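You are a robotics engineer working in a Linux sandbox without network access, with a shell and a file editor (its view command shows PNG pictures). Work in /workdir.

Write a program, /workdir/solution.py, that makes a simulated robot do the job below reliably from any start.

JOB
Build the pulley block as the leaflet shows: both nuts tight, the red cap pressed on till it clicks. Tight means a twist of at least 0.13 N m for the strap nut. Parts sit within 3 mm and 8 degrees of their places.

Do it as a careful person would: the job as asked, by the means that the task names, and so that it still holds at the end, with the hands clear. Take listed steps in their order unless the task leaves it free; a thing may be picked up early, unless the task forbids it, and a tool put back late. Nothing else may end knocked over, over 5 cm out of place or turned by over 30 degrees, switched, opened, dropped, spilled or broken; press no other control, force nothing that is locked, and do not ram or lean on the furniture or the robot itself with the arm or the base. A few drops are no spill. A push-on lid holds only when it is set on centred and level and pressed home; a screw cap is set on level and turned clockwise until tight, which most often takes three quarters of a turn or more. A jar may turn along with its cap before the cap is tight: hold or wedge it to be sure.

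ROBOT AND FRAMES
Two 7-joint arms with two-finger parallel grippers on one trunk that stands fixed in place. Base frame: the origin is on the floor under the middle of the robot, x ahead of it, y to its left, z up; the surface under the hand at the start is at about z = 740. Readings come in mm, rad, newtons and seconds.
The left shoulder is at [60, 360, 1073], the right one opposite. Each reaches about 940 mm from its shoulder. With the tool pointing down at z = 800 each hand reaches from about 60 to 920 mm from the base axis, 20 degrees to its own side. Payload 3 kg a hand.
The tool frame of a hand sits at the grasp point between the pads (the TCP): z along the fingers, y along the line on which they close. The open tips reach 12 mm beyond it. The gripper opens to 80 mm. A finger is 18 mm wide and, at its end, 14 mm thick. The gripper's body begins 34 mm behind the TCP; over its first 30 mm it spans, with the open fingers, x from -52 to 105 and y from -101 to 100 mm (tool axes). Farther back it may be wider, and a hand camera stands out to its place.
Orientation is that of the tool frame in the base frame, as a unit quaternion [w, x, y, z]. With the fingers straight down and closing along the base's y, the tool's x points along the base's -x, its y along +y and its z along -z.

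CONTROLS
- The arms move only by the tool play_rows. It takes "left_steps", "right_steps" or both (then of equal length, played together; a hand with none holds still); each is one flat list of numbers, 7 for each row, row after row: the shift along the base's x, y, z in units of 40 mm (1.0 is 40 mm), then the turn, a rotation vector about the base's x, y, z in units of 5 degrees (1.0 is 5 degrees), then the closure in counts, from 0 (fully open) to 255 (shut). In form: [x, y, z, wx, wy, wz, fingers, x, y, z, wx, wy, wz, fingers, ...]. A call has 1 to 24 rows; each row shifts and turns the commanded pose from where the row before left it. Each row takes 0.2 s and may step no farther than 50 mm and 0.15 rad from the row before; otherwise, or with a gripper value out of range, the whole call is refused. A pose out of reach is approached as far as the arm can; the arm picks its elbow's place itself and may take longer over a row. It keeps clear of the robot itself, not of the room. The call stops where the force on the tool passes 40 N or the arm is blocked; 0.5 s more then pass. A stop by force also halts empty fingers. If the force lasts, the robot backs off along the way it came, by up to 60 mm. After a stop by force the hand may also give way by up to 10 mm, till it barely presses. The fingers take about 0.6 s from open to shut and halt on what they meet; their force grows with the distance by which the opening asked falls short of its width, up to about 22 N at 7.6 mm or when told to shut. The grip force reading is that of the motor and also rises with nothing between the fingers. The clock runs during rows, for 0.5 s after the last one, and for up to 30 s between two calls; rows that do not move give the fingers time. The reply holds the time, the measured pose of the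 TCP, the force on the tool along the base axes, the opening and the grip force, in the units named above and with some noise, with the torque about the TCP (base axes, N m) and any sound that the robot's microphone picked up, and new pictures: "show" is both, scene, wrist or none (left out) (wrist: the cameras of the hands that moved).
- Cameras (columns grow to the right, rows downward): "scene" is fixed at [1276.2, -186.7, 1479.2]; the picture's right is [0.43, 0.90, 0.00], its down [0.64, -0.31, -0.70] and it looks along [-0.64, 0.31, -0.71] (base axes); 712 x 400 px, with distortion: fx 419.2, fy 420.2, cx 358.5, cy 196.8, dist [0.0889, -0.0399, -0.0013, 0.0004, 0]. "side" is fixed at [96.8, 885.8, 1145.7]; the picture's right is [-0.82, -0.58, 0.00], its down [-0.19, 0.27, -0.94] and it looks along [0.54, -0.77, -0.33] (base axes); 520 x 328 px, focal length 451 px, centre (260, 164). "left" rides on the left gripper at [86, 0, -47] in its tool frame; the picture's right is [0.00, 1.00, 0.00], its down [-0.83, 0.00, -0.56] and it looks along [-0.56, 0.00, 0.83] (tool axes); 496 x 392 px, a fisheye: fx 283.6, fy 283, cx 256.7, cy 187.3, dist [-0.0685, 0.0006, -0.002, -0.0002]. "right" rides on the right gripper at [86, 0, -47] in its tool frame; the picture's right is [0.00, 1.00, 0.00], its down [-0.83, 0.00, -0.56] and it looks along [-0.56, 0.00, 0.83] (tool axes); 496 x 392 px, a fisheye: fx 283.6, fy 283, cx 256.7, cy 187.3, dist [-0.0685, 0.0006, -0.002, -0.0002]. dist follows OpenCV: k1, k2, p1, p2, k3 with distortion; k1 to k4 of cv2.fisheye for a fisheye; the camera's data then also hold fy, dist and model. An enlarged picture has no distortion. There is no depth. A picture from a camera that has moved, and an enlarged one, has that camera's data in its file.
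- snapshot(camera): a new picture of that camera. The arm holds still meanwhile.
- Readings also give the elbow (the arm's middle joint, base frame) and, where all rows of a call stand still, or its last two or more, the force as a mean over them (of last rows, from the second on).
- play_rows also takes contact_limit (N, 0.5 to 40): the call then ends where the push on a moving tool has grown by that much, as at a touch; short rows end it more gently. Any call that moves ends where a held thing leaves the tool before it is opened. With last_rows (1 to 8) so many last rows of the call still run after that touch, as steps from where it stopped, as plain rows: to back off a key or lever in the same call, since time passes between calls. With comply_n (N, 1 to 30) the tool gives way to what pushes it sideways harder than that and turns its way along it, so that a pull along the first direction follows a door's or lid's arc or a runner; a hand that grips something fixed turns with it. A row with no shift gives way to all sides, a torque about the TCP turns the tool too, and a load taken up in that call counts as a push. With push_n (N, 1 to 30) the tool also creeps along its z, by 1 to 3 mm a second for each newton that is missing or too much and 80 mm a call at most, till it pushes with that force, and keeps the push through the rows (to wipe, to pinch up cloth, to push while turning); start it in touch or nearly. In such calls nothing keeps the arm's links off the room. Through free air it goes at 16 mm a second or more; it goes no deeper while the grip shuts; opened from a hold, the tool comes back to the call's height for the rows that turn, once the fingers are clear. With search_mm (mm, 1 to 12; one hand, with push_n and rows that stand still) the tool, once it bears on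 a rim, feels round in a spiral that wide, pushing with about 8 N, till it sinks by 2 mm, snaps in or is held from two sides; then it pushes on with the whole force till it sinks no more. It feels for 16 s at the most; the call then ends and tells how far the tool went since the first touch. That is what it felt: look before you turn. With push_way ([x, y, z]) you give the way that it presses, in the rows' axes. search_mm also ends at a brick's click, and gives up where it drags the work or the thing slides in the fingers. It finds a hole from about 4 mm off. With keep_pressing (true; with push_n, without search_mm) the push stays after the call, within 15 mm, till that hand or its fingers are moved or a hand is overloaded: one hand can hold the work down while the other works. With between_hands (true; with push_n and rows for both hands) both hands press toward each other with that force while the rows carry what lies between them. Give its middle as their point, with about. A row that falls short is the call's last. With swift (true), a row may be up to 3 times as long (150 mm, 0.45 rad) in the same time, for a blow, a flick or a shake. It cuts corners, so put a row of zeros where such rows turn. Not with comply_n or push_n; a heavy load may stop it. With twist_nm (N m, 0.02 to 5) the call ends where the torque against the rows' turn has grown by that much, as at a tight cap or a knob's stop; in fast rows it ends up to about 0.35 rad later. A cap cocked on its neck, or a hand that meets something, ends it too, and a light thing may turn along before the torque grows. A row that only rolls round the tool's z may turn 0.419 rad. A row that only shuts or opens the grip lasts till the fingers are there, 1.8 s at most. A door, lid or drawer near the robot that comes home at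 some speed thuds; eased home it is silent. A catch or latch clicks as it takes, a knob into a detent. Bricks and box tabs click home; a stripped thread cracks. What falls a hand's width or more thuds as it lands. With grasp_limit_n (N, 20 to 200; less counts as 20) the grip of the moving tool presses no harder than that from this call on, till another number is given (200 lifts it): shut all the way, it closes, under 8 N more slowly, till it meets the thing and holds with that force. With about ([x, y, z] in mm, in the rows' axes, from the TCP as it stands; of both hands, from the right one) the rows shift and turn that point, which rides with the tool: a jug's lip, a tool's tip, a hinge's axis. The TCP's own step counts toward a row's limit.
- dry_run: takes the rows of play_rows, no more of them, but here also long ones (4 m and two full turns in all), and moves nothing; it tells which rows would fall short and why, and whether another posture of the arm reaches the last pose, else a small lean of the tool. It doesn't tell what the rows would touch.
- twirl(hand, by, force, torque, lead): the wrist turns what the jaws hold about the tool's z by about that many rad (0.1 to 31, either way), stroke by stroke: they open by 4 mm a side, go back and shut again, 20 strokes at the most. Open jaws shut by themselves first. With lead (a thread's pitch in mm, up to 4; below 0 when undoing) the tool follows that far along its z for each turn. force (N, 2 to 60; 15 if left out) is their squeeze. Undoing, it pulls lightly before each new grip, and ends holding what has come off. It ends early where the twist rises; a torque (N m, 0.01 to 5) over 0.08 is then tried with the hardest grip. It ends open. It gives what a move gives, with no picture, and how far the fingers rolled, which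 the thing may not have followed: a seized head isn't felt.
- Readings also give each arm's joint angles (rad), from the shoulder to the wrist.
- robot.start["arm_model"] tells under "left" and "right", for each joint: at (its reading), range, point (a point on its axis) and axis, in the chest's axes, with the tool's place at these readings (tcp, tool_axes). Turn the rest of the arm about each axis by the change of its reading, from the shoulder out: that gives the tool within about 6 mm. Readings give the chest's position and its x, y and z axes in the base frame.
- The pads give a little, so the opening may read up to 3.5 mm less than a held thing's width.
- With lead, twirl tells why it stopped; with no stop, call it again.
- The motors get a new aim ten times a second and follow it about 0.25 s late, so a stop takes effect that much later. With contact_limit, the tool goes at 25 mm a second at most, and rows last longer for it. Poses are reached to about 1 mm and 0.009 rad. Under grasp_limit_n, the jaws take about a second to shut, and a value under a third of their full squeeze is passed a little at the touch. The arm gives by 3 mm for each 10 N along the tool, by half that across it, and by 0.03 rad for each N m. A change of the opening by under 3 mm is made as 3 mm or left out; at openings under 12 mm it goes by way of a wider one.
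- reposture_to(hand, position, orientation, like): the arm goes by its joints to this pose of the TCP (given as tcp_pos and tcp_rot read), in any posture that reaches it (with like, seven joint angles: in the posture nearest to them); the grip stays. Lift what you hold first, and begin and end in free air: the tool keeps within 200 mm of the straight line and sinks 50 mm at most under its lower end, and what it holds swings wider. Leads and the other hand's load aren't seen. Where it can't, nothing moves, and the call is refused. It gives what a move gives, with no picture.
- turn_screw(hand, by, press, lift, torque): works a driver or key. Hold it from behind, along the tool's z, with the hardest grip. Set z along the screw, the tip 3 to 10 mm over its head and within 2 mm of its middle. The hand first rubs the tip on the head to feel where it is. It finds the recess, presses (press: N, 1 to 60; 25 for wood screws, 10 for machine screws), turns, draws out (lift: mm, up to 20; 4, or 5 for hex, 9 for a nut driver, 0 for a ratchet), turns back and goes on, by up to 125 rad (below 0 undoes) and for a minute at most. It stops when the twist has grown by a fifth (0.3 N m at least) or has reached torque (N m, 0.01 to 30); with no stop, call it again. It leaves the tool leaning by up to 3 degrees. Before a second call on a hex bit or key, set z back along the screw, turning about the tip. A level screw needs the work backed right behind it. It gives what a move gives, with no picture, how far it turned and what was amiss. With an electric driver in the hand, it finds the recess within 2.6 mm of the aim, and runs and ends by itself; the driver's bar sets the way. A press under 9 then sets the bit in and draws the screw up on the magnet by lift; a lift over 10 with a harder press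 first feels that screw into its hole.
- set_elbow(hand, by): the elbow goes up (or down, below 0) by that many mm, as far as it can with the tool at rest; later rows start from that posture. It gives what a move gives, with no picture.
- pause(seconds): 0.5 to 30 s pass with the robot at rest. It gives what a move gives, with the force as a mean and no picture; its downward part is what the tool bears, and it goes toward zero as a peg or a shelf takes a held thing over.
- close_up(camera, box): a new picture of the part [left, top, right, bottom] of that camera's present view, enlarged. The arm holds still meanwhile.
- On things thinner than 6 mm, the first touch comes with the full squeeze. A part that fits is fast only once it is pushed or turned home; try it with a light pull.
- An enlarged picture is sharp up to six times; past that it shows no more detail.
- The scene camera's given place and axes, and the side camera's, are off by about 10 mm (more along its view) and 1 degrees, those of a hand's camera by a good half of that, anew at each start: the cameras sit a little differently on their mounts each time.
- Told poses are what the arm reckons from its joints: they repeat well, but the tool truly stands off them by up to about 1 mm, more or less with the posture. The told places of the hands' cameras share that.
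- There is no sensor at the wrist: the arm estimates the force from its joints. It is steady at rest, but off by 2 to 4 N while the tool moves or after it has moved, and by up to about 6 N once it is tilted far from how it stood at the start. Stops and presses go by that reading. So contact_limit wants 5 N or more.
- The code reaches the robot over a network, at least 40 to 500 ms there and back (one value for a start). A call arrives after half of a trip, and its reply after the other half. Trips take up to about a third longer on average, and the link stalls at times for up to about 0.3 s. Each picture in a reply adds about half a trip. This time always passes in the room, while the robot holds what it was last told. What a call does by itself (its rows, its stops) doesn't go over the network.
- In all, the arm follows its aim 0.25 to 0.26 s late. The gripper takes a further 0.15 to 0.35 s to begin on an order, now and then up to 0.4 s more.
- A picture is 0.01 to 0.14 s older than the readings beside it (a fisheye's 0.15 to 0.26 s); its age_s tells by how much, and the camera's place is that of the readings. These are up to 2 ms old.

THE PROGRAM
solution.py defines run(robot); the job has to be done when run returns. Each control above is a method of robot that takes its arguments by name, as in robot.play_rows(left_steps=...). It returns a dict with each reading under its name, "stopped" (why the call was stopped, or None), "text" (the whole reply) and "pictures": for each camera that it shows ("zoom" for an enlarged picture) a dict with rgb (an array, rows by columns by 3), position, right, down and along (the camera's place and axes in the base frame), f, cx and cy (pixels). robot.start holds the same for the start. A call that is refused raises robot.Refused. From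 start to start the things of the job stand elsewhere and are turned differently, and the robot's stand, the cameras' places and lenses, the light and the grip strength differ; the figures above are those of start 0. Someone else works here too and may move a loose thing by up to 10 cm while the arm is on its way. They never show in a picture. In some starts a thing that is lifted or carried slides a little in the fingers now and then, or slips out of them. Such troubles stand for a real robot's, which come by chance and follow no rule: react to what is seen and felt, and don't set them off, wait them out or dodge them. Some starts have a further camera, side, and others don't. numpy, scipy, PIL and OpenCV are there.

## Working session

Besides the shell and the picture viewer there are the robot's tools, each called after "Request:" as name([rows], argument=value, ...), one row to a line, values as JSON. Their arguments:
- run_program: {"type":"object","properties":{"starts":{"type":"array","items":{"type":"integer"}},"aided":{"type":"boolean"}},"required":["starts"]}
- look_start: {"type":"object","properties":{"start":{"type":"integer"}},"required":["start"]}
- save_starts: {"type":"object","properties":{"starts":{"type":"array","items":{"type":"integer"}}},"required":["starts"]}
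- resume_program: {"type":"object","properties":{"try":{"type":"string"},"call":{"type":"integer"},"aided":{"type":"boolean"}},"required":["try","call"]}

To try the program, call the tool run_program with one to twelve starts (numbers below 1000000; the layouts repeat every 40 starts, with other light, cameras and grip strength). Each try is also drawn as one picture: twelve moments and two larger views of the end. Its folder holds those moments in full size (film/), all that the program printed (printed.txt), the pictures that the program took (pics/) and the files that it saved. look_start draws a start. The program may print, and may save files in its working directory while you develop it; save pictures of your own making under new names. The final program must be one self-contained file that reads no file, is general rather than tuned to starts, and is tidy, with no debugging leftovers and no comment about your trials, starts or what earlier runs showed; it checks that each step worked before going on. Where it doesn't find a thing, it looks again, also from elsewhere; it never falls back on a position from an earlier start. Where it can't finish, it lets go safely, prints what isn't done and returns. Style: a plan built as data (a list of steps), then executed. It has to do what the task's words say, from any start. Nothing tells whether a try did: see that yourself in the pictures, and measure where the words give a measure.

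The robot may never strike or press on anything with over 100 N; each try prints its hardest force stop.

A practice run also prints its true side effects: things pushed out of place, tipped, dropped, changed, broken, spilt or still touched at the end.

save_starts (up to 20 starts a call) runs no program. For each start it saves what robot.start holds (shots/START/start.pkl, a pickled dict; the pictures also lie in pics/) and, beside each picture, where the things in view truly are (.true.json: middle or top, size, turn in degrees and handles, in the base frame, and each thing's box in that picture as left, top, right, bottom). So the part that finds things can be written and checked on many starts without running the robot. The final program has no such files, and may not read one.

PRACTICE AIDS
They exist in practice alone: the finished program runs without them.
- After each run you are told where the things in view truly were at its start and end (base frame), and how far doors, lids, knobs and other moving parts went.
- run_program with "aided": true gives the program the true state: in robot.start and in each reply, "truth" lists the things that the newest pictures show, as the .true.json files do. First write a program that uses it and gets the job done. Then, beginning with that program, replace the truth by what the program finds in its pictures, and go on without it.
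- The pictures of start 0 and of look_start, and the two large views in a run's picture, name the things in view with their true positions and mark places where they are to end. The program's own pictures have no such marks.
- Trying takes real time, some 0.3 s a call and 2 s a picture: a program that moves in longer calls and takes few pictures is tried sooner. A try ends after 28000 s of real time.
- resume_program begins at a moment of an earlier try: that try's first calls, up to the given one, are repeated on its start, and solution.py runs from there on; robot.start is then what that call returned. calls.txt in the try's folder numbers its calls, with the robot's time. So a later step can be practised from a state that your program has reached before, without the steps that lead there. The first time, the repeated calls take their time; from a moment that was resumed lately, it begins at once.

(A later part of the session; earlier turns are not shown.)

```bash
cd /workdir && cat src/f_bench.py src/g_finding.py src/h_terrain.py
```

```text
# ---------------------------------------------------------------- the bench

KNOWN = np.array([[-240.0, -560.0], [300.0, 580.0]])  # the part of the table that is searched, in the mat's frame


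@dataclass(eq=False)
class Part:
    name: str
    pose: np.ndarray
    weighed: bool = False  # it may stay where it is till its turn
    failures: int = 0

    @property
    def kind(self):
        return KINDS[self.name]

    @property
    def shape(self):
        return self.kind.shape

    @property
    def middle(self):
        return carry(self.pose, self.shape.middle)

    @property
    def tilt(self):
        return angle(UP, self.pose[:3, 2])

    def plain(self):
        """The same part with its frame turned, as far as its symmetry allows, to z up and y level."""
        R = self.pose[:3, :3]
        if self.kind.flips and R[2, 2] < 0:
            R = R @ about((1, 0, 0), 180)
        if self.kind.round:
            tilt = angle(UP, R[:, 2])
            R = about(UP, heading(R[:, 2]) if 3 < tilt < 177 else 0) @ about((0, 1, 0), tilt)
        return Part(self.name, pose(self.middle - R @ self.shape.middle, R))


class Bench:
    """What is known of the things on the table."""

    def __init__(self, mat):
        self.mat, self.base = mat, mat @ QUARTER
        self.loose, self.built = [], []
        self.shunned = []  # poses of the tool at which something went wrong

    def missing(self):
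        wanted = Counter(step.name for step in PLAN[len(self.built):])
        return wanted - Counter(part.name for part in self.loose)

    def stack(self, steps=None):
        placed = [(KINDS[step.name].shape, self.base @ step.place) for step in (self.built if steps is None else steps)]
        return [(JIG, self.mat @ QUARTER), (FOOT, self.base), (PINS, self.base), *placed]

    def scattered(self, without=None):
        return [(part.shape, part.pose) for part in self.loose if part is not without]

    def solids(self, without=None):
        return self.stack() + self.scattered(without)

    def around(self, point, radius, without=None):
        """The solids near enough to hide some of the ball with this radius round point."""
        near = [(shape, T) for shape, T in self.solids(without)
                if np.linalg.norm((carry(T, shape.middle) - point)[:2]) < shape.radius + radius + 1.2 * shape.high[2]]
        return near + [(MAT, self.mat)] * int(self.floor(point) < MAT_TOP)

    def taken(self, point):
        return any(shape.gap(carry(inverse(T), point)) < 4 for shape, T in self.scattered())

    def hulls(self, solids):
        """Convex bunches of points for the rests and these solids."""
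        rests = [carry(self.mat, list(itertools.product((x - a, x + a), (y - b, y + b), (0, height))))
                 for x, y, a, b, height in RESTS]
        return rests + [carry(T, hull) for shape, T in solids for hull in shape.hulls]

    def floor(self, points):
        """The height of the mat or the table under these points."""
        beside = (np.abs(carry(inverse(self.mat), points)[..., :2]) > MAT_HALF).any(-1)
        return MAT_TOP - MAT_THICKNESS * beside


def occluder(solids, tool=None, width=0.0):
    """A test for the points that these solids, or a hand at the pose tool, hide from an eye."""
    steps = np.r_[0.3, 1, 2, 3.5, 5:130:2.5][:, None]

    def hidden(eye, points):
        rays = points[:, None] + unit(eye - points)[:, None] * steps
        hit = np.zeros(rays.shape[:2], bool)
        for shape, T in solids:
            local = carry(inverse(T), rays)
            near = ((local > shape.low) & (local < shape.high)).all(-1)
            if near.any():
                hit[near] |= shape.gap(local[near]) < -0.1
        if tool is not None:
            local = carry(inverse(tool), rays)
            near = (np.abs(local[..., 0]) < 25) & (local[..., 2] < 14)
            hit[near] |= hand_gap(local[near], width) < 1
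        return hit.any(1)

    return hidden

# ---------------------------------------------------------------- finding things

SURE = 0.55  # the score from which a part counts as recognised


def greenness(colours):
    logs = np.log(colours.astype(np.float32) + 10)
    return logs[..., 1] - logs[..., 0]


def find_mat(views):
    """The pose of the mat, and how well a green patch of its size fills it (1 at best)."""
    cell, best = 5.0, (None, -1.0)
    flat = np.dstack(np.meshgrid(np.arange(150, 1250, cell), np.arange(-800, 800, cell), 0)).reshape(320, -1, 3)
    size = tuple(int(2 * half / cell) for half in MAT_HALF)
    for yaw in np.arange(-21, 22, 1.5):
        grid, green = carry(pose((0, 0, MAT_TOP), about(UP, yaw)), flat), []
        for view in views:
            pixels = view.project(grid)
            shown = view.inside(pixels) & (np.linalg.norm((pixels - view.centre) / view.focal, axis=-1) < 0.9)
            green.append(np.where(shown, np.clip(8 * greenness(view.colours(grid)), -1, 1), np.nan))
        filled = cv2.blur(np.nan_to_num(np.fmax.reduce(green)), size, borderType=cv2.BORDER_CONSTANT)
        at = np.unravel_index(filled.argmax(), filled.shape)
        best = max(best, (pose(grid[at], about(UP, yaw)), float(filled[at])), key=lambda item: item[1])
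    return best


def silhouette(view, hulls):
    mask = np.zeros(view.size[::-1], np.uint8)
    for hull in hulls:
        pixels = view.project(hull)
        if view.inside(pixels, -100).any():
            outline = cv2.convexHull(np.clip(pixels, -2000, 2000).astype(np.int32))
            cv2.fillConvexPoly(mask, outline, 1)
            cv2.polylines(mask, [outline], True, 1, int(3 * view.scale(hull.mean(0))) + 1)
    return mask > 0


def knots(view, bench):
    """Where edges of all directions crowd that no known thing explains: (strength, view, pixel)."""
    scale = view.scale(view.ground(view.size[None] / 2, MAT_TOP)[0])
    sure, way = view.ridges()
    bare = cv2.erode(np.uint8(cv2.GaussianBlur(greenness(view.rgb), (0, 0), 1) > 0.1), np.ones((5, 5))) > 0
    sure = sure * ((sure > 0.35) & ~bare & ~silhouette(view, bench.hulls(bench.solids())))
    spread = cv2.GaussianBlur(np.dstack([sure, sure * np.cos(2 * way), sure * np.sin(2 * way)]), (0, 0), 5 * scale)
    crowd = scale * (spread[..., 0] - np.hypot(spread[..., 1], spread[..., 2]))
    pixels = np.argwhere((crowd > 0.08) & (crowd >= cv2.dilate(crowd, np.ones((21, 21)))))[:, ::-1]
    x, y = carry(inverse(bench.mat), view.ground(pixels, MAT_TOP))[:, :2].T
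    on_leaflet = (x > LEAFLET[0, 3] + 5) & (np.abs(y) < LEAFLET_SIZE[0] + 0.25 * (x - LEAFLET[0, 3]) + 15)
    margin = np.minimum(pixels, view.size - pixels).min(1) / scale
    near = np.linalg.norm(view.ground(pixels, MAT_TOP) - view.eye, axis=1) < 340
    keep = (margin > 8) & (x > KNOWN[0, 0]) & (x < KNOWN[1, 0]) & near & ~on_leaflet
    view.forget()
    return [(crowd[pixel[1], pixel[0]] * min(1, room / 40), view, pixel) for pixel, room in zip(pixels[keep], margin[keep])]


def resting_poses(kind, point, floor):
    """The ways in which a part may lie with its middle over point."""
    poses = []
    for tilt in kind.rests:
        step = 10 if tilt == 90 or not kind.round else 45 if tilt % 180 else 360
        for yaw in range(0, 180 if kind.flips and tilt % 90 == 0 and not kind.shape.middle[0] > 1 else 360, step):
            R = about(UP, yaw) @ about((0, 1, 0), tilt)
            poses.append(pose([*(point - R @ kind.shape.middle)[:2], floor - (kind.shape.skin @ R[2]).min()], R))
    return poses


def colour_fits(view, part, hidden=None):
    inner = carry(part.pose, part.shape.skin + 0.12 * (part.shape.middle - part.shape.skin))
    shown = ~hidden(view.eye, inner) if hidden else np.ones(len(inner), bool)
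    if not shown.any():
        return False
    red, green, blue = np.median(view.colours(inner[shown][None])[0], 0) + 5
    return {"red": red > 1.8 * green,
            "teak": 1.1 * green < red < 2.4 * green,
            "brass": blue < (0.9 if green > 170 else 0.66) * red and 0.9 * green < red < 2.1 * green,
            "pale": blue > 0.55 * red and 0.8 * green < red < 1.45 * green,
            "black": blue > 0.33 * red and red < 1.7 * green and green < 130}[part.kind.colour]


def grounded(view, part, bench, reach):
    """A part's distance is the least sure thing in one view, so one that all but rests on the floor is put on it."""
    part = part.plain()
    if part.kind.round and abs(wrap(part.tilt, 90)) < 5.5:
        R = about(UP, heading(part.pose[:3, 1]) - 90) @ about((0, 1, 0), 90 * round(part.tilt / 90))
        part = Part(part.name, pose(part.middle - R @ part.shape.middle, R))
    slides = np.arange(-reach, reach, 0.2)[:, None] * unit(part.middle - view.eye)
    skins = carry(part.pose, part.shape.skin) + slides[:, None]
    slides = slides[np.abs((skins[..., 2] - bench.floor(skins)).min(1)) < 0.15]
    if part.kind.flat or not len(slides):
        return part
    return Part(part.name, shifted(part.pose, min(slides, key=np.linalg.norm)))


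def align(view, shape, guesses, reach, spread, hidden=None):
    """The shape fitted to the view from the best of these guesses, which may be off by reach."""
    grain = shape.radius / 25 if reach > 8 else 0.35
    found = spot(view, shape, guesses, reach, hidden, grain)
    if not found or found[0][0] < 0.12:
        return Fit(guesses[0], 0.0)
    _, T, shift = found[0]
    if reach > 8:
        T, shift = slid(view, T, carry(T, shape.middle), shift), (0, 0)
    widths = [width for width in (2, 1.4, 1, 0.7, 0.5, 0.35) if width < 1.2 * grain + 0.3]
    return fit_edges([view], shape, T, spread, [shift], hidden, widths=widths)


def match(view, name, guesses, reach, spread, hidden=None):
    """A part fitted to the view, after its score."""
    fit = align(view, KINDS[name].shape, guesses, reach, spread, hidden)
    part = Part(name, fit.pose)
    if fit.support < 0.25:
        return 0.0, part
    points, pixels, _ = model_edges(view, part.shape, part.pose)
    shown = (view.inside(pixels) & ~(hidden(view.eye, points) if hidden else np.False_)).mean()
    return fit.support - 0.8 * (1 - shown) ** 1.5 - 0.25 * (not colour_fits(view, part, hidden)), part


def identify(view, point, bench, names):
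    """The part that best explains the edges round this point, after its score."""
    floor, found = float(bench.floor(point)), []
    behind = np.linalg.norm(point - bench.base[:3, 3]) < 130
    hidden = occluder(bench.stack()) if behind else occluder([(MAT, bench.mat)]) if floor < MAT_TOP else None
    for name in names:
        kind = KINDS[name]
        found.append(match(view, name, resting_poses(kind, point, floor), kind.shape.radius + 2, [3, 3, 4, 4, 4, 8], hidden))
    # A piece of a larger thing may look like a small one, so among the sure ones the larger wins.
    return max(found, key=lambda item: item[0] + (item[0] > SURE) * item[1].shape.radius / 100)


def recognise(views, bench):
    """Adds the missing parts that the views show to the bench; returns the places of what stays unexplained."""
    queue = sorted((knot for view in views for knot in knots(view, bench)), key=lambda knot: -knot[0])
    doubts, last = [], None
    while queue and bench.missing():
        _, view, pixel = queue.pop(0)
        point = view.ground(pixel[None], bench.floor(view.ground(pixel[None], MAT_TOP + 7)[0]) + 7)[0]
        near = [other for _, place, other in doubts if np.linalg.norm(point - place) < 18]
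        if view in near or len(near) > 1 or bench.taken(point):
            continue
        if last not in (None, view):
            last.forget()
        last, (score, part) = view, identify(view, point, bench, sorted({step.name for step in PLAN[len(bench.built):]}))
        part = grounded(view, part, bench, 6)
        if score > SURE and part.name in bench.missing() and not any(overlap(part, other) for other in bench.loose):
            bench.loose.append(part)
            hulls = [carry(part.pose, hull) for hull in part.shape.hulls]
            masks = {other: silhouette(other, hulls) for other in views}
            queue = [knot for knot in [(0, view, pixel)] + queue if not masks[knot[1]][knot[2][1], knot[2][0]]]
        else:
            doubts.append((score, part.middle if score > 0.45 else point, view))
    places = []
    for _, point, _ in sorted(doubts, key=lambda doubt: -doubt[0]):
        if not bench.taken(point) and all(np.linalg.norm(point - other) > 25 for other in places):
            places.append(point)
    return places


def overlap(a, b):
    return min(one.shape.gap(carry(inverse(one.pose) @ other.pose, other.shape.skin)).min()
               for one, other in ((a, b), (b, a))) < -2.5 or np.linalg.norm(a.middle - b.middle) < 10



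# ---------------------------------------------------------------- keeping clear


def surface(boxes, spacing):
    """Points on the open faces of boxes in the tool frame, but for those that face the wrist."""
    points = []
    for box in boxes:
        axes = [np.linspace(low, high, int(np.ceil((high - low) / spacing)) + 1) for low, high in box.reshape(3, 2)]
        grid = np.stack(np.meshgrid(*axes), -1).reshape(-1, 3)
        points.append(grid[(grid[:, :2] == box[0:4:2]).any(1) | (grid == box[1::2]).any(1)])
    ahead = np.vstack(points)[:, None] + [0, 0, 0.5]
    covered = ((ahead > boxes[:, 0::2]) & (ahead < boxes[:, 1::2])).all(2).any(1)
    return np.vstack(points)[~covered].astype(np.float32)


BODY_POINTS = np.vstack([surface(BODY[:-1], 8.1), surface(BODY[-1:], 19)])


@functools.lru_cache(64)
def finger_points(narrow, wide):
    """Points on what the fingers sweep between two openings."""
    one = surface(FINGER + np.array([0, 0, narrow, wide, 0, 0]) / 2, 4.6)
    return np.vstack([one, one * np.float32([1, -1, 1])])


class Terrain:
    """A height map of the bench in the mat's frame, grown by a margin for the fingers, the hand and the wrist."""
    CELL, CORNER, SIZE = 1.5, (-330, -600), (480, 820)
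    MARGINS = {"fingers": (1.5, 1), "near fingers": (4.5, 0), "hand": (3, 3), "near hand": (9, 7), "wrist": (55, 50)}

    def __init__(self, bench, solids, target=None, margin=(0, 0)):
        """The target is no obstacle to the fingers."""
        self.to_cells = np.diag([1 / self.CELL] * 2 + [1, 1]) @ inverse(bench.mat @ pose([*self.CORNER, -MAT_TOP]))
        y, x = (self.CORNER[k] + self.CELL * np.ogrid[:self.SIZE[1], :self.SIZE[0]][1 - k] for k in (1, 0))
        table = MAT_TOP - MAT_THICKNESS
        ground = np.where((np.abs(x) < MAT_HALF[0]) & (np.abs(y) < MAT_HALF[1]), MAT_TOP, table)
        slope = np.clip((x - LEAFLET[0, 3]) / LEAFLET[0, 2], 0, LEAFLET_SIZE[1]) * LEAFLET[2, 2]
        ground = np.maximum(ground, table + slope * (np.abs(y) < LEAFLET_SIZE[0] + 3)).astype(np.float32)
        bare = self.raised(ground, bench.hulls(solids))
        whole = self.raised(bare, [carry(target.pose, hull) for hull in target.shape.hulls]) if target else bare
        self.maps = {}
        for level, (aside, above) in self.MARGINS.items():
            kernel = np.ones([2 * round((aside + margin[0]) / self.CELL) + 1] * 2, np.uint8)
            self.maps[level] = cv2.dilate(bare if "fingers" in level else whole, kernel) + above + margin[1]

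    def raised(self, heights, hulls):
        tops = np.zeros_like(heights)
        for hull in sorted(hulls, key=lambda hull: hull[:, 2].max()):
            outline = cv2.convexHull(np.round(carry(self.to_cells, hull)[:, :2]).astype(np.int32))
            cv2.fillConvexPoly(tops, outline, float(hull[:, 2].max()))
        return np.maximum(heights, tops)

    def rise(self, level, points, poses=np.eye(4)[None]):
        """How far points, carried by each of a stack of poses, have to rise to be clear; below zero if they are."""
        if not len(poses):
            return np.zeros(0)
        rows, points = np.float32(self.to_cells @ poses), np.float32(np.c_[points, np.ones(len(points))].T)
        x, y, z = (rows[:, k] @ points for k in range(3))
        return (cv2.remap(self.maps[level], x, y, cv2.INTER_NEAREST, borderMode=cv2.BORDER_REPLICATE) - z).max(1)

    def lift(self, arm, poses, narrow, wide, near=""):
        """The same for the arm, its fingers moving between two openings."""
        last, wrist = arm.joints(poses)
        links = [last] + [wrist + share * (arm.shoulder - wrist) for share in (0, 0.12, 0.24)]
        return np.max([self.rise(near + "fingers", finger_points(narrow, wide), poses),
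                       self.rise(near + "hand", BODY_POINTS, poses),
                       *(self.rise("wrist", [[0, 0, 0]], shifted(poses, link - poses[:, :3, 3])) for link in links)], 0)
```

```bash
cd /workdir && cat src/i_planning.py src/j_scout.py
```

```text
# ---------------------------------------------------------------- planning a move

PAD_DEPTH = 7.0  # how far beyond the TCP the pads hold a part
RELAY_COST = 20.0


@dataclass
class Move:
    """An arm takes a part at pick and lets it go at put, from where it comes to rest at goal."""
    arm: Arm
    part: Part
    grip: Grip
    pick: np.ndarray
    frame: np.ndarray  # the part's pose, turned within its symmetry so that it is carried onto goal
    put: np.ndarray
    goal: np.ndarray
    cost: float
    final: bool = True

    def outcome(self):
        """The part as it lies after it has been put down on the mat."""
        part = Part(self.part.name, self.goal).plain()
        if part.kind.round and part.tilt < 45:
            return Part(part.name, pose([*part.middle[:2], MAT_TOP]))
        return part


@functools.cache
def grasps(kind, grip):
    """The tool's poses in a part's frame for one of its grips, and their costs."""
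    yaws, pitches = ((0,), range(-180, 180, 6)) if kind.round and grip.frame[2, 2] > 0.9 else ((0, 180), range(-48, 49, 6))
    rolls = range(-9, 10, 3) if kind.flat else (0,)
    tools, costs = [], []
    for yaw, pitch, roll, off in itertools.product(yaws, pitches, rolls, (0, -3, 3, -6, 6)):
        R = hand_turn(yaw, pitch, roll)
        tool = grip.frame @ pose(R @ [-off, 0, -PAD_DEPTH], R)
        if len(kind.shape.pieces) > 1:
            skin = carry(inverse(tool), kind.shape.skin)
            if hand_gap(skin, grip.width).min() < -0.8 or hand_gap(skin, grip.opening).min() < 2:
                continue
        tools.append(tool)
        costs.append(grip.cost + abs(roll) + abs(off) / 2)
    return np.reshape(tools, (-1, 4, 4)), np.array(costs)


def purchase(grip, held):
    """For each pose of the part in the tool, how well the pad that has less of the band holds it; 1 is enough."""
    lines = np.array([(0, y, z) for y in (-0.5, 0.5) for z in np.linspace(-0.5, 0.5, 30)]) * [0, grip.width, grip.band]
    points = carry_all(held @ grip.frame, lines)
    on_pad = (np.abs(points[..., 0]) < 8.5) & (np.abs(points[..., 2] - 3.25) < 8.75)
    return on_pad.reshape(-1, 2, 30).mean(2).min(1) * max(grip.band / 10, 1)


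def alike(kind, T):
    """The poses in which a part looks as it does at T."""
    yaws = range(0, 360, 15 if kind.round else 180 if kind.flat else 360)
    return np.array([T @ pose(turn=about(UP, yaw)) @ side for yaw in yaws for side in kind.sides])


def resting(kind, spot, rest):
    """Poses in which a part may be let go at a spot of the mat so as to lie at the tilt rest, and their costs."""
    goals, costs = [], []
    tips = range(-21, 22, 7) if 90 in kind.rests else (0,)
    for yaw, tip, sign in itertools.product(range(0, 360, 30 if rest else 15), tips, (1, -1) if rest else (1,)):
        R = about(UP, yaw) @ about((0, 1, 0), sign * rest + tip)
        T = pose([*(spot - R @ kind.shape.middle)[:2], MAT_TOP - (kind.shape.skin @ R[2]).min()], R)
        goals += [T @ side for side in kind.sides]
        costs += [(tip / 10) ** 2] * len(kind.sides)
    return np.array(goals), np.array(costs)


def cheapest(moves):
    return min(filter(None, moves), key=lambda move: move.cost, default=None)


class Planner:
    """Finds the next move of a part toward the place of a step: straight there, or by way of a spot on the mat."""

    def __init__(self, arms, bench, part, step, taken=None):
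        """With taken, the part is in a hand already."""
        self.arms, self.bench, self.part, self.step = arms, bench, part, step
        self.solids = bench.stack(PLAN[:PLAN.index(step)]) + bench.scattered(without=part)
        self.terrain = Terrain(bench, self.solids)
        self.taken = taken or self.picks(part, bench.solids(without=part))

    def strain(self, arm, poses):
        """The cost of the arm's posture; poses like those at which something went wrong cost more."""
        cost = (lean(poses) / 14) ** 2 + 12 * np.abs(poses[:, 2, 1]) + (arm.winding(poses) / 70) ** 2
        cost += np.maximum(arm.stretch(poses) - 695, 0) / 10
        for T in self.bench.shunned:
            similar = (poses[:, :3, :3] * T[:3, :3]).sum((1, 2)) > 2.75
            cost += 6 * (similar & (np.linalg.norm(poses[:, :3, 3] - T[:3, 3], axis=1) < 30))
        return cost

    def picks(self, part, solids):
        """The best way to take each grasp that can be had, as rows of arm, grip, tool poses, frames and costs."""
        kind, terrain, taken, least = part.kind, Terrain(self.bench, solids, part), [], np.inf
        turned = part.pose @ np.array([pose(turn=about(UP, yaw)) for yaw in range(0, 360, 15 if kind.round else 360)])
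        for grip, arm in itertools.product(sorted(kind.grips, key=lambda grip: grip.cost), self.arms):
            if grip.cost > least + 3:
                break
            tools, costs = grasps(kind, grip)
            frames = turned @ pose(grip.aside * grip.frame[:3, 1])
            every = frames[:, None] @ tools
            turn, grasp = np.nonzero(arm.reaches(every))
            poses, frames = every[turn, grasp], frames[turn]
            poses = shifted(poses, np.maximum(terrain.lift(arm, poses, grip.width, grip.opening), 0)[:, None] * UP)
            share = purchase(grip, np.linalg.inv(poses) @ frames)
            poses, frames, grasp, share = (column[share > 0.45] for column in (poses, frames, grasp, share))
            if len(poses):
                tight = terrain.lift(arm, poses, grip.width, grip.opening, "near ") > 0.5
                costs = costs[grasp] + self.strain(arm, poses) + 5 * tight + 14 * np.maximum(1 - share, 0)
                order = np.argsort(costs)
                best = order[np.unique(grasp[order], return_index=True)[1]]
                taken.append((arm, grip, poses[best], frames[best], costs[best]))
                least = min(least, costs.min())
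        return taken

    def moves(self, part, taken, goals, goal_costs, fall, most_lean=50):
        """The moves from these picks to these goals, the best first.

        The part falls where the hand cannot follow it down: fall gives the greatest height and the cost of each mm.
        """
        found = []
        for arm, grip, poses, frames, costs in taken:
            puts = goals[:, None] @ (np.linalg.inv(frames) @ poses)
            centred = np.linalg.norm(puts[..., :2, 3] - goals[:, None, :2, 3], axis=-1) < 2
            goal, pick = np.nonzero(arm.reaches(puts) & (lean(puts) < most_lean) & (centred | (most_lean > 5)))
            puts = puts[goal, pick]
            costs = costs[pick] + goal_costs[goal] + self.strain(arm, puts)
            some = np.argsort(costs)[:800]
            drops = np.maximum(self.terrain.lift(arm, puts[some], grip.width, grip.width + 9), 0)
            found += [Move(arm, part, grip, poses[pick[k]], frames[pick[k]], shifted(puts[k], drop * UP), goals[goal[k]],
                           costs[k] + fall[1] * drop) for k, drop in zip(some, drops) if drop <= fall[0]]
        return sorted(found, key=lambda move: move.cost)

    def direct(self, part=None):
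        """The best move straight to the pin, of the part as it lies or as it would lie."""
        taken = self.picks(part, self.solids) if part else self.taken
        part, step = part or self.part, self.step
        goals = alike(part.kind, self.bench.base @ step.place)
        fall = max(PIN_TOP - 25 - step.seat, 4), 0.1 if part.kind.round or part.kind.flat else 0.4
        if part in self.bench.loose or taken is not self.taken:
            return cheapest(self.moves(part, taken, goals, np.zeros(len(goals)), fall, 37 if step.action == "thread" else 2))
        turning = np.linalg.norm(rotvec(goals[:, :3, :3] @ part.pose[:3, :3].T), axis=1)
        return cheapest(self.moves(part, taken, goals, 10 * turning, (fall[0] + 4, fall[1]), 45 if step.action == "thread" else 4.5))

    def free(self, points, poses):
        """Whether the mat is bare under the points, carried by each of the poses."""
        flattened = pose((MAT_TOP + 7.5) * UP, np.diag([1, 1, 0])) @ poses
        on_mat = (self.bench.floor(carry_all(poses, points)) == MAT_TOP).all(1)
        return on_mat & (self.terrain.rise("near hand", points, flattened) < 0)

    def spots(self):
        """Free places on the mat, those first that both arms reach well."""
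        grid = self.bench.mat @ np.array([pose((x, y, 0)) for x in range(-135, 136, 15) for y in range(-315, 316, 15)])
        room = min(self.part.shape.high[1] + 10, 30) * np.linspace(-1, 1, 9)
        disc = np.array([(x, y, 0) for x in room for y in room if np.hypot(x, y) <= room[-1]])
        grid = grid[self.free(disc, grid)]
        crowded, grid = ~self.free(1.6 * disc, grid), grid[:, :3, 3]
        far = np.max([np.linalg.norm((grid - arm.shoulder)[:, :2], axis=1) for arm in self.arms], 0)
        costs = np.maximum(far, 720) + 60 * crowded + np.linalg.norm(grid - self.part.middle, axis=1) / 10
        spots = []
        for point in grid[np.argsort(costs)]:
            if all(np.linalg.norm(point - other) > 45 for other in spots):
                spots.append(point)
        return spots[:16]

    def relay(self):
        """The best move to a free spot: one from which the part goes straight on, or else one that lays it better."""
        part, shape, found = self.part, self.part.shape, []
        inner = np.vstack([shape.middle + share * (shape.skin - shape.middle) for share in (1, 0.75, 0.5, 0.25)])
        for rest, spot in itertools.product((0, 90) if part.tilt > 60 else (0,), self.spots() if self.taken else []):
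            if len(found) >= 4 or found and rest:
                break
            goals, costs = resting(part.kind, spot, rest)
            free = self.free(inner, goals)
            options = self.moves(part, self.taken, goals[free], costs[free], fall=(10 if part.kind.flat else 3, 1))
            axis = 2 if rest else 0
            turns = rest or not part.kind.round
            ways = {turns and round(heading(move.goal[:3, axis]) / 45): move for move in options[::-1]}
            for move in sorted(ways.values(), key=lambda move: move.cost)[:4]:
                move.cost, move.final = move.cost + RELAY_COST + self.onward(move.outcome()), False
                found += [move] if np.isfinite(move.cost) else []
        return cheapest(found)

    def onward(self, part):
        """The cost of going on with a part that would lie like this; a lying one wants a grasp from over its top."""
        if part.tilt < 45:
            return getattr(self.direct(part), "cost", np.inf)
        found = [np.inf]
        for _, grip, poses, frames, costs in self.picks(part, self.solids):
            over = -(poses[:, :3, 2] * frames[:, :3, 2]).sum(1)
            found += list(costs[(np.abs(over) if part.kind.flips else over) > 0.6] + RELAY_COST)
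        return min(found)

    def threatened(self):
        """Whether the growing block will make the part much harder to take than it is now."""
        now, then = (min((row[-1].min() for row in taken), default=np.inf)
                     for taken in (self.taken, self.picks(self.part, self.bench.stack(PLAN[:PLAN.index(self.step)]))))
        return then > now + 15


def next_move(arms, bench, parts, step):
    planners = [Planner(arms, bench, part, step) for part in parts]
    best = cheapest(planner.direct() for planner in planners)
    for planner in planners:
        if not best or best.final and best.cost > RELAY_COST + 12:
            best = cheapest([best, planner.relay()])
    return best


# ---------------------------------------------------------------- getting about and looking

SIGHT = about((0, -1, 0), 24) @ UP  # the way, in the tool frame, in which a hand camera sees clear of its fingers
ROUND_THE_BASE = [(0, 0), (-50, 0), (-70, 30), (0, 30), (70, 30), (50, 0)]
TILES = [(x, y, 0) for k, y in enumerate(range(-420, 451, 145)) for x in (-130, 15, 160)[::(-1) ** k]]
WIDE, CLOSE = (18, 28), (3, 4)  # margins aside and above


class Trouble(Exception):
    """The job cannot go on."""


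class Lost(Exception):
    """A part is not where it should be; it was last at place."""

    def __init__(self, place):
        self.place = place


def stance(point, yaw, pitch, distance):
    R = hand_turn(yaw, pitch)
    return pose(point - R @ (CAMERA[:3, 3] + distance * SIGHT), R)


class Scout:
    """Moves the hands over the bench and finds things with their cameras."""

    def __init__(self, robot):
        self.link = Link(robot)
        self.arms = [Arm(self.link, side) for side in ("left", "right")]
        self.bench, self.busy = None, list(self.arms)

    def clearance(self, arm, poses, margin):
        """How far each pose has to rise for the arm, and what it holds, to be clear."""
        terrain = Terrain(self.bench, self.bench.solids(), margin=margin)
        rise = terrain.lift(arm, poses, round(arm.width), round(arm.width))
        if arm.load:
            rise = np.maximum(rise, terrain.rise("fingers", carry(arm.load.pose, arm.load.shape.skin), poses))
        return rise

    def cleared(self, arm, poses):
        poses = np.array([arm.nearest(T, FOLDED + 60) for T in poses])
        return shifted(poses, np.maximum(self.clearance(arm, poses, (10, 14)), 0)[:, None] * UP)

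    def check_hold(self, arm, stopped=None):
        if arm.load and (arm.width < 8 or "left the tool" in (stopped or "")):
            place, arm.load = arm.held().middle, None
            raise Lost(place)

    def way(self, arm, target, margin):
        """Rows that go up, across and down, no higher than the things on the way ask for."""
        path = np.array([arm.aim, *arm.between(arm.aim, target, 9 if arm.load else 14, 2.5)])
        level = path[:, 2, 3] + self.clearance(arm, path, margin)
        level[[0, -1]] = np.maximum(level, path[:, 2, 3])[[0, -1]]
        count = np.arange(len(path))
        level = (level - 8 * np.maximum(np.abs(count[:, None] - count) - 1, 0)).max(1)
        level = np.minimum(np.maximum.accumulate(level), np.maximum.accumulate(level[::-1])[::-1])
        path[:, 2, 3] = level
        up = arm.between(arm.aim, path[0], 20) if level[0] > arm.aim[2, 3] + 1 else []
        down = [path[-1], *arm.between(path[-1], target, 25)] if level[-1] > target[2, 3] + 1 else []
        return [*up, *path[:-1:3], path[-1], *down]

    def route(self, arm, target, margin=WIDE):
        """Goes to a pose clear of the things on the bench; False if the arm does not get there."""
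        for _ in range(3):
            stopped = arm.follow(self.way(arm, target, margin))
            self.check_hold(arm, stopped)
            if stopped:
                self.check_hold(arm, arm.move(shifted(arm.aim, 40 * UP)))
            elif arm.wound:
                self.check_hold(arm, arm.follow(self.way(arm, arm.home, WIDE)))
                arm.unwind()
            else:
                break
            margin = WIDE
        return arm.at(target)

    def park(self, but=None):
        for arm in self.busy:
            if arm is not but:
                self.route(arm, arm.home)
        self.busy = [but] if but else []

    def travel(self, arm, target):
        self.park(but=arm)
        return self.route(arm, target)

    def nearer(self, point):
        return min(self.arms, key=lambda arm: np.linalg.norm(point - arm.shoulder))

    def view(self, arm, tool, point, radius):
        self.travel(arm, self.cleared(arm, [tool])[0])
        return arm.look(point, radius)

    def vantage(self, arm, tools, shape, T, screens, enough):
        """Goes to the first of these poses from which enough of a shape is seen, or else to the best."""
        shares = []
        for tool in (tools := self.cleared(arm, tools)):
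            shares.append(arm.sees(tool, shape, T, screens) - (abs(arm.winding(tool)) > 160))
            if shares[-1] > enough:
                break
        self.travel(arm, tools[np.argmax(shares)])

    def watch(self, arm, part, screens, first=(), turn=0, radius=None):
        """A close view of a part, if possible from the poses first; turn asks for one from another side."""
        facing = heading(part.middle - arm.shoulder) + turn
        others = [stance(part.middle, facing + yaw, pitch, 150) for pitch in (0, -24) for yaw in (0, -45, 45, -90, 90)]
        self.vantage(arm, [*first, *others], part.shape, part.pose, screens, 0.78)
        return arm.look(part.middle, radius or part.shape.radius + 14)

    def locate_mat(self):
        views = [View(self.link.robot.start["pictures"][arm.side]) for arm in self.arms]
        for pitch in (15, 30, None):
            mat, fill = find_mat(views)
            if fill > 0.35:
                self.bench = Bench(mat)
                return
            for arm in self.arms if pitch else ():
                arm.move(pose((500, 220 * arm.sign, 1060), hand_turn(0, pitch)))
                views.append(View(self.link.call("snapshot", camera=arm.side)["pictures"][arm.side]))
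        raise Trouble("the mat is not to be seen")

    def calibrate(self, arm):
        """Finds the base, and how the arm's camera sits on its mount; returns the views that it took."""
        for distance, radius, reach in ((170, 92, 26), (220, 125, 50)):
            point = carry(self.bench.base, 45 * UP)
            facing = heading(point - arm.shoulder)
            views = [self.view(arm, stance(point, facing + yaw, pitch, distance), point, radius)
                     for yaw, pitch in ROUND_THE_BASE]
            fit = fit_mount(views, STAND, self.bench.base, reach)
            for view in views:
                view.forget()
            if fit.support > 0.42:
                arm.mount = fit.mount
                self.bench = Bench(pose([*fit.pose[:2, 3], MAT_TOP], about(UP, heading(fit.pose[:3, 0]) - 90)))
                return views
        raise Trouble("the base is not to be seen in its jig")

    def survey(self, points, yaw, views=()):
        """Looks at the table round these points, then more closely at what it cannot make out."""
        bench, views = self.bench, list(views)
        for arm in sorted(self.arms, key=lambda arm: arm not in self.busy):
            views += [self.view(arm, stance(point, yaw, 10, 230), point, 98) for point in points if self.nearer(point) is arm]
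        for place in recognise(views, bench)[:8]:
            if bench.missing() and not bench.taken(place):
                blob = Part("nut", pose(place - NUT.middle))
                recognise([self.watch(self.nearer(place), blob, bench.around(place, 15), turn=yaw, radius=55)], bench)

    def take_bearings(self):
        self.locate_mat()
        views = [view for arm in self.arms for view in self.calibrate(arm)[::3]]
        self.survey(carry(self.bench.mat, TILES), 0, views)

    def search_near(self, place):
        place = np.array([*place[:2], MAT_TOP])
        for offsets, yaw in (([(0, 0, 0)], 0), (list(itertools.product((-70, 70), (-70, 70), (0,))), 0), ([(0, 0, 0)], 70)):
            if self.bench.missing():
                self.survey(place + offsets, yaw)

    def search_for(self, name):
        for yaw in (65, -65, 0):
            if not any(part.name == name for part in self.bench.loose):
                self.survey(carry(self.bench.mat, TILES), yaw)

    def examine(self, arm, part, first):
        """Corrects the pose of a loose part by a close look."""
        bench, spread = self.bench, [2, 2, 2.5, 3, 3, 5]
        screens = bench.around(part.middle, part.shape.radius, without=part)
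        for turn in (0, 70):
            view = self.watch(arm, part, screens, () if turn else [first], turn)
            hidden = arm.hider(screens)
            found = [match(view, part.name, [part.pose], 5, spread, hidden)]
            if found[0][0] < 0.68 or part.tilt > 45:
                resting = resting_poses(part.kind, part.middle, float(bench.floor(part.middle)))
                found.append(match(view, part.name, resting, 12, spread, hidden))
            score, seen = max(found, key=lambda item: item[0])
            if score > 0.45:
                part.pose = grounded(view, seen, bench, 3).pose
                return
            if score < 0.25:
                break
        bench.loose.remove(part)
        raise Lost(part.middle)
```

```bash
cd /workdir && cat src/k_builder.py; ls runs | tail -30; ls dev; cat dev/dv.py dev/ed.py
```

```text
# ---------------------------------------------------------------- building

TOUCH = 7.0  # N
MOST_PRESS = 33.0  # N
TIGHT = 0.2  # N m
PITCH = 1.0


def last_step(name):
    return [step for step in PLAN if step.name == name][-1]


class Builder(Scout):
    """Takes the parts from the bench and fits them."""

    def fetch(self, plan, parts):
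        """Takes up one of the parts for the move that plan chooses; None where the grasp fails."""
        move, looked = plan(parts), []
        while move and move.arm not in looked:
            looked.append(move.arm)
            self.examine(move.arm, move.part, shifted(move.pick, 85 * UP))
            move = plan([move.part])
        if not move:
            for part in parts:
                part.failures += 1
            return None
        arm, grip, above = move.arm, move.grip, shifted(move.pick, 22 * UP)
        self.park(but=arm)
        arm.grip(grip.opening)
        if self.route(arm, above, CLOSE):
            arm.trim(above)
            arm.move(move.pick, stride=4, contact_limit=TOUCH)
        if arm.at(move.pick):
            arm.grip(0)
            if grip.width - 5 < arm.width < grip.width + 2:
                arm.load = Part(move.part.name, inverse(arm.tool) @ move.frame)
                self.bench.loose.remove(move.part)
                return move
            arm.grip(grip.opening)
        self.bench.shunned.append(move.pick)
        move.part.failures += 1
        return None

    def let_go(self, arm):
        arm.load = None
        arm.grip(arm.width + 10)

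    def put_down(self, move):
        arm = move.arm
        put = move.put @ inverse(move.pick) @ move.frame @ inverse(arm.load.pose)
        self.travel(arm, shifted(put, 18 * UP))
        self.check_hold(arm, arm.move(put, stride=4, contact_limit=TOUCH))
        self.let_go(arm)
        self.bench.loose.append(move.outcome())

    def in_hand(self, move, step):
        """A planner for the part as the hand holds it now."""
        arm, part = move.arm, move.arm.held()
        return Planner(self.arms, self.bench, part, step, [(arm, move.grip, arm.tool[None], part.pose[None], np.zeros(1))])

    def measure_load(self, arm):
        """Finds the held part between the pads, where it may have slid or tipped."""
        part, pads = arm.held(), carry(arm.tool, PAD_DEPTH * UP)
        view = arm.look(part.middle, part.shape.radius + 8)
        guesses = [pose(pads, about(arm.tool[:3, 1], tip)) @ shifted(part.pose, -pads) for tip in (0, -9, 9, -18, 18, -27, 27)]
        fit = align(view, part.shape, guesses, 6, [0.7, 0.7, 2, 3, 3, 2], arm.hider([]))
        if fit.support > 0.35:
            arm.load.pose = inverse(arm.tool) @ fit.pose
        return fit.support > 0.35

    def measure_pins(self, arm):
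        """Finds the base by its pins: it has some play in the jig."""
        bench = self.bench
        view = arm.look(carry(bench.base, (PIN_TOP - 18) * UP), 58)
        screens = bench.stack()[3:] + ([(arm.load.shape, arm.held().pose)] if arm.load else [])
        guesses = [bench.base @ pose(turn=about(UP, yaw)) for yaw in (0, -2, 2, -4, 4, -6, 6)]
        fit = align(view, PINS, guesses, 5, [2, 2, 0.6, 0.1, 0.1, 2], arm.hider(screens))
        if fit.support > 0.15:
            bench.base = pose(fit.pose[:3, 3], about(UP, heading(fit.pose[:3, 0])))
        return fit.support > 0.15

    def bring(self, move, step):
        """Carries the held part over its pin and down it, as far as the hand can follow; False if it won't go on."""
        arm, bench = move.arm, self.bench
        for attempt in range(3):
            put = move.goal @ inverse(arm.load.pose)
            across = unit(put[:3, 1] * [1, 1, 0])
            hovers = [shifted(put, (PIN_TOP + height - step.seat) * UP + aside * across)
                      for aside in np.roll((0, 60, -60), attempt) for height in (40, 60)]
            self.vantage(arm, hovers, TIPS, bench.base, [], 0.8)
            if not self.measure_load(arm) or not self.measure_pins(arm):
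                continue
            move = self.in_hand(move, step).direct()
            if not move:
                return False
            over = shifted(move.goal @ inverse(arm.load.pose), (PIN_TOP + 3 - step.seat) * UP)
            if not self.route(arm, shifted(over, 8 * UP), CLOSE):
                return False
            self.check_hold(arm, arm.move(over))
            arm.trim(over)
            stopped = arm.move(shifted(move.put, 0.4 * UP), stride=4, contact_limit=TOUCH)
            self.check_hold(arm, stopped)
            height = arm.held().pose[2, 3] - bench.base[2, 3]
            perched = stopped and step.name == "sheave" and height > step.seat + 4
            if height < PIN_TOP - 4.5 and not perched:
                return True
            arm.move(over)
        return False

    def inspect(self, arm, step):
        """The step's part as it sits on its pin."""
        bench = self.bench
        place, screens = bench.base @ step.place, bench.stack()[1:]
        for turn in (0, 70):
            first = [] if turn else [shifted(arm.aim, max(place[2, 3] + 90 - arm.aim[2, 3], 0) * UP)]
            view = self.watch(arm, Part(step.name, place), screens, first, turn, KINDS[step.name].shape.radius + 22)
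            guesses = [shifted(place, rise * UP) for rise in np.arange(0, PIN_TOP - step.seat - 2, 3)]
            guesses += [place @ pose(turn=about(UP, yaw)) for yaw in range(-36, 37, 6) if "eye" in step.name]
            score, part = match(view, step.name, guesses, 2, [0.7, 0.7, 2, 3, 3, 4], arm.hider(screens))
            if score > 0.3:
                return part
        raise Lost(place[:3, 3])

    def sits(self, part, step):
        off = inverse(self.bench.base @ step.place) @ part.pose
        return off[2, 3] < 4.5 and part.tilt < 10 and (part.kind.round or abs(heading(off[:3, 0])) < 4.5)

    def thread(self, arm, step):
        self.let_go(arm)
        return self.sits(self.inspect(arm, step), step)

    def tighten(self, arm):
        """Twirls the nut till the twist has risen in two calls running."""
        arm.load, stops = None, 0
        for by in (6.3, 20, 20, 20, 20, 6.3, 6.3):
            reply = self.link.call("twirl", hand=arm.side, by=by, force=15, torque=TIGHT, lead=PITCH)
            arm.aim, arm.opening = arm.tool, arm.width
            risen = "twist" in (reply["stopped"] or "")
            if stops and risen and abs(reply["fingers rolled"]) < 1.5:
                return True
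            stops = risen
        return False

    def screw(self, arm, step):
        arm.play([arm.aim] * 8, push_n=4)
        tight = self.tighten(arm)
        return self.sits(self.inspect(arm, step), step) and tight

    def press(self, arm, step):
        """Presses in small steps, giving way to the side, till the cap is heard to snap on."""
        rest = arm.reading("force") * [1, 1, 0]
        while not self.snapped() and (force := arm.reading("force") - rest)[2] < MOST_PRESS:
            if arm.play([shifted(arm.aim, [*0.1 * force[:2], -2])] * 2)["stopped"] or arm.tool[2, 3] - arm.aim[2, 3] > 20:
                break
        arm.move(arm.tool)
        self.let_go(arm)
        return self.sits(self.inspect(arm, step), step) and self.snapped()

    def snapped(self):
        return any("snap" in sound or "click" in sound for sound in self.link.sounds)

    def shut_in(self, part):
        """Whether the growing block would shut this part in before its turn."""
        if part.weighed or np.linalg.norm(part.middle - self.bench.base[:3, 3]) > 170:
            return False
        threatened = Planner(self.arms, self.bench, part, last_step(part.name)).threatened()
        part.weighed = not threatened
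        return threatened

    def move_off(self, part):
        move = self.fetch(lambda parts: Planner(self.arms, self.bench, part, last_step(part.name)).relay(), [part])
        part.weighed = not move and part.failures > 1
        if move:
            self.put_down(move)

    def advance(self, step):
        """Makes one move toward a step; True once the step is done."""
        bench = self.bench
        for part in filter(self.shut_in, bench.loose):
            self.move_off(part)
            return False
        self.search_for(step.name)
        parts = [part for part in bench.loose if part.name == step.name]
        if not parts:
            raise Trouble(f"no {step.name} is to be found")
        move = self.fetch(lambda parts: next_move(self.arms, bench, parts, step), parts)
        self.link.sounds.clear()
        if move and not move.final:
            self.put_down(move)
        elif move and not self.bring(move, step):
            self.set_aside(move, step)
        elif move:
            if not getattr(self, step.action)(move.arm, step):
                raise Trouble(f"the {step.name} does not sit right")
            return True
        return False

    def carry_out(self, step):
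        for _ in range(14):
            try:
                if self.advance(step):
                    self.bench.built.append(step)
                    return
            except Lost as lost:
                self.search_near(lost.place)
        raise Trouble(f"the {step.name} could not be fitted")

    def set_aside(self, move, step):
        self.bench.shunned.append(move.pick)
        relay = self.in_hand(move, step).relay()
        if not relay:
            raise Trouble(f"there is no room to put the {step.name} down")
        self.put_down(relay)


def run(robot):
    builder = Builder(robot)
    try:
        builder.take_bearings()
        for step in PLAN:
            builder.carry_out(step)
        print("The pulley block is built.")
    except Trouble as trouble:
        print(f"Stopped: {trouble}.")
    builder.park()
014_start0
015_start0
016_start0
017_start0
018_start0
018_start3
019_start1
019_start11
019_start12
019_start16
019_start22
019_start23
019_start26
019_start30
019_start31
019_start4
019_start6
019_start8
020_start0
020_start3
021_start3
022_start3
023_start0
023_start1
023_start11
023_start22
023_start3
023_start4
023_start6
023_start8
M0.pkl
__pycache__
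cal0.py
cal1.py
cal2.py
cals.pkl
dv.py
ed.py
hand.py
lay_0.pkl
lay_1.pkl
lay_11.pkl
lay_12.pkl
lay_16.pkl
lay_22.pkl
lay_23.pkl
lay_26.pkl
lay_3.pkl
lay_30.pkl
lay_31.pkl
lay_4.pkl
lay_6.pkl
lay_8.pkl
mat.py
meas.py
plan1.py
reach.py
rec0.py
rec1.py
shapefit.py
showlog.py
tracer.py
xp.py
from kit import *
import pickle
from PIL import Image
def load(run):
    L=pickle.load(open(f'/workdir/runs/{run}/log.pkl','rb')); D={}
    for tag,r in L:
        if tag and r.get('pictures'): D.setdefault(tag,[]).append(list(r['pictures'].values())[0])
    return D
def draw(view,shape,T,hidden=None,size=None,text='',shift=(0,0),crop=True):
    _,px,_=model_edges(view,shape,T,hidden); px=px+shift
    im=view.rgb.copy(); k=1.0; o=np.zeros(2)
    if size:
        if crop and len(px):
            lo,hi=px.min(0),px.max(0); c=(lo+hi)/2; r=(hi-lo).max()*0.62+3
        else: c=view.size/2; r=view.size.max()/2
        k=size/2/r; o=c-r
        im=cv2.warpAffine(im,np.array([[k,0,-o[0]*k],[0,k,-o[1]*k]]),(size,size),flags=cv2.INTER_CUBIC)
    for p in (px-o)*k: cv2.circle(im,tuple(np.round(p*16).astype(int)),14,(255,0,255),-1,cv2.LINE_AA,4)
    im=np.ascontiguousarray(im[::-1,::-1]); 
    for i,t in enumerate(text.split('\n')): cv2.putText(im,t,(3,14+15*i),0,0.45,(255,255,0),1,cv2.LINE_AA)
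    return im
def sheet(ims,cols,out='/tmp/a.png'):
    ims=list(ims)
    while len(ims)%cols: ims.append(ims[0]*0)
    Image.fromarray(np.vstack([np.hstack(ims[i:i+cols]) for i in range(0,len(ims),cols)])).save(out)
np.set_printoptions(precision=2,suppress=True,linewidth=160)
def loadviews(run):
    out=[]
    for tag,d,T,tool,w in pickle.load(open(f'/workdir/runs/{run}/views.pkl','rb')):
        v=View.__new__(View); v.__dict__=d|{'layers':None}; out.append((tag,v,T,tool,w))
    return out
def ortho(v,c,r,n=480,ax=((-1,0,0),(0,-1,0)),grid=2,label=2):
    t=(np.arange(n)-n/2+.5)*2*r/n
    P=np.array(c,float)+t[:,None,None]*np.array(ax[0])+t[None,:,None]*np.array(ax[1])
    uv=v.project(P).astype(np.float32); im=cv2.remap(v.rgb,uv,None,cv2.INTER_CUBIC)
    im=(255*(im/255.)**0.7).astype(np.uint8); ov=im.copy()
    for g in np.arange(-(r//grid)*grid,r,grid):
        x=int(round(g/(2*r)*n+n/2-.5)); cv2.line(ov,(x,0),(x,n),(0,255,255),1); cv2.line(ov,(0,x),(n,x),(0,255,255),1)
        if round(g/grid)%label==0: cv2.putText(im,'%g'%g,(x+1,10),0,.35,(255,255,255)); cv2.putText(im,'%g'%g,(1,x-1),0,.35,(255,255,255))
    return cv2.addWeighted(im,.8,ov,.2,0)
def survey_log(run):
    L=pickle.load(open(f'/workdir/runs/{run}/log.pkl','rb'))
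    M={l[1]:l[2] for l in L if l[0]=='fit'}; B={l[1]:l[3] for l in L if l[0]=='fit'}
    cal={s:[View(l[2],M[s]) for l in L if l[0]=='cal' and l[1]==s] for s in M}
    tiles=[]
    for l in L:
        if l[0]=='tile': v=View(l[2],M[l[1]]); v.side=l[1]; v.truth=l[4]; v.tool=l[3]; tiles.append(v)
    return cal,tiles,B,M,L
def survey_data(run):
    C=pickle.load(open('/workdir/dev/cals.pkl','rb'))[run]
    L=pickle.load(open(f'/workdir/runs/{run}/log.pkl','rb'))
    tiles=[]
    for l in L:
        if l[0]=='tile': v=View(l[2],C[l[1]][0]); v.side=l[1]; v.tool=l[3]; tiles.append(v)
    a,b=C['left'][1],C['right'][1]
    mat=pose([*(a[:2,3]+b[:2,3])/2,749],about(UP,(heading(a[:3,0])+heading(b[:3,0]))/2-90))
    return tiles,mat
SHAPES={k:v.shape for k,v in KINDS.items()}
def sub(p,old,new,count=1):
    p='/workdir/src/'+p if '/' not in p else p
    s=open(p).read(); assert s.count(old)>=1,(p,old); open(p,'w').write(s.replace(old,new,count))
def between(p,a,b,new):
    """replace from marker a up to (not including) marker b"""
    p='/workdir/src/'+p if '/' not in p else p
    s=open(p).read(); i=s.index(a); j=s.index(b,i+1) if b else len(s); open(p,'w').write(s[:i]+new+s[j:])
```

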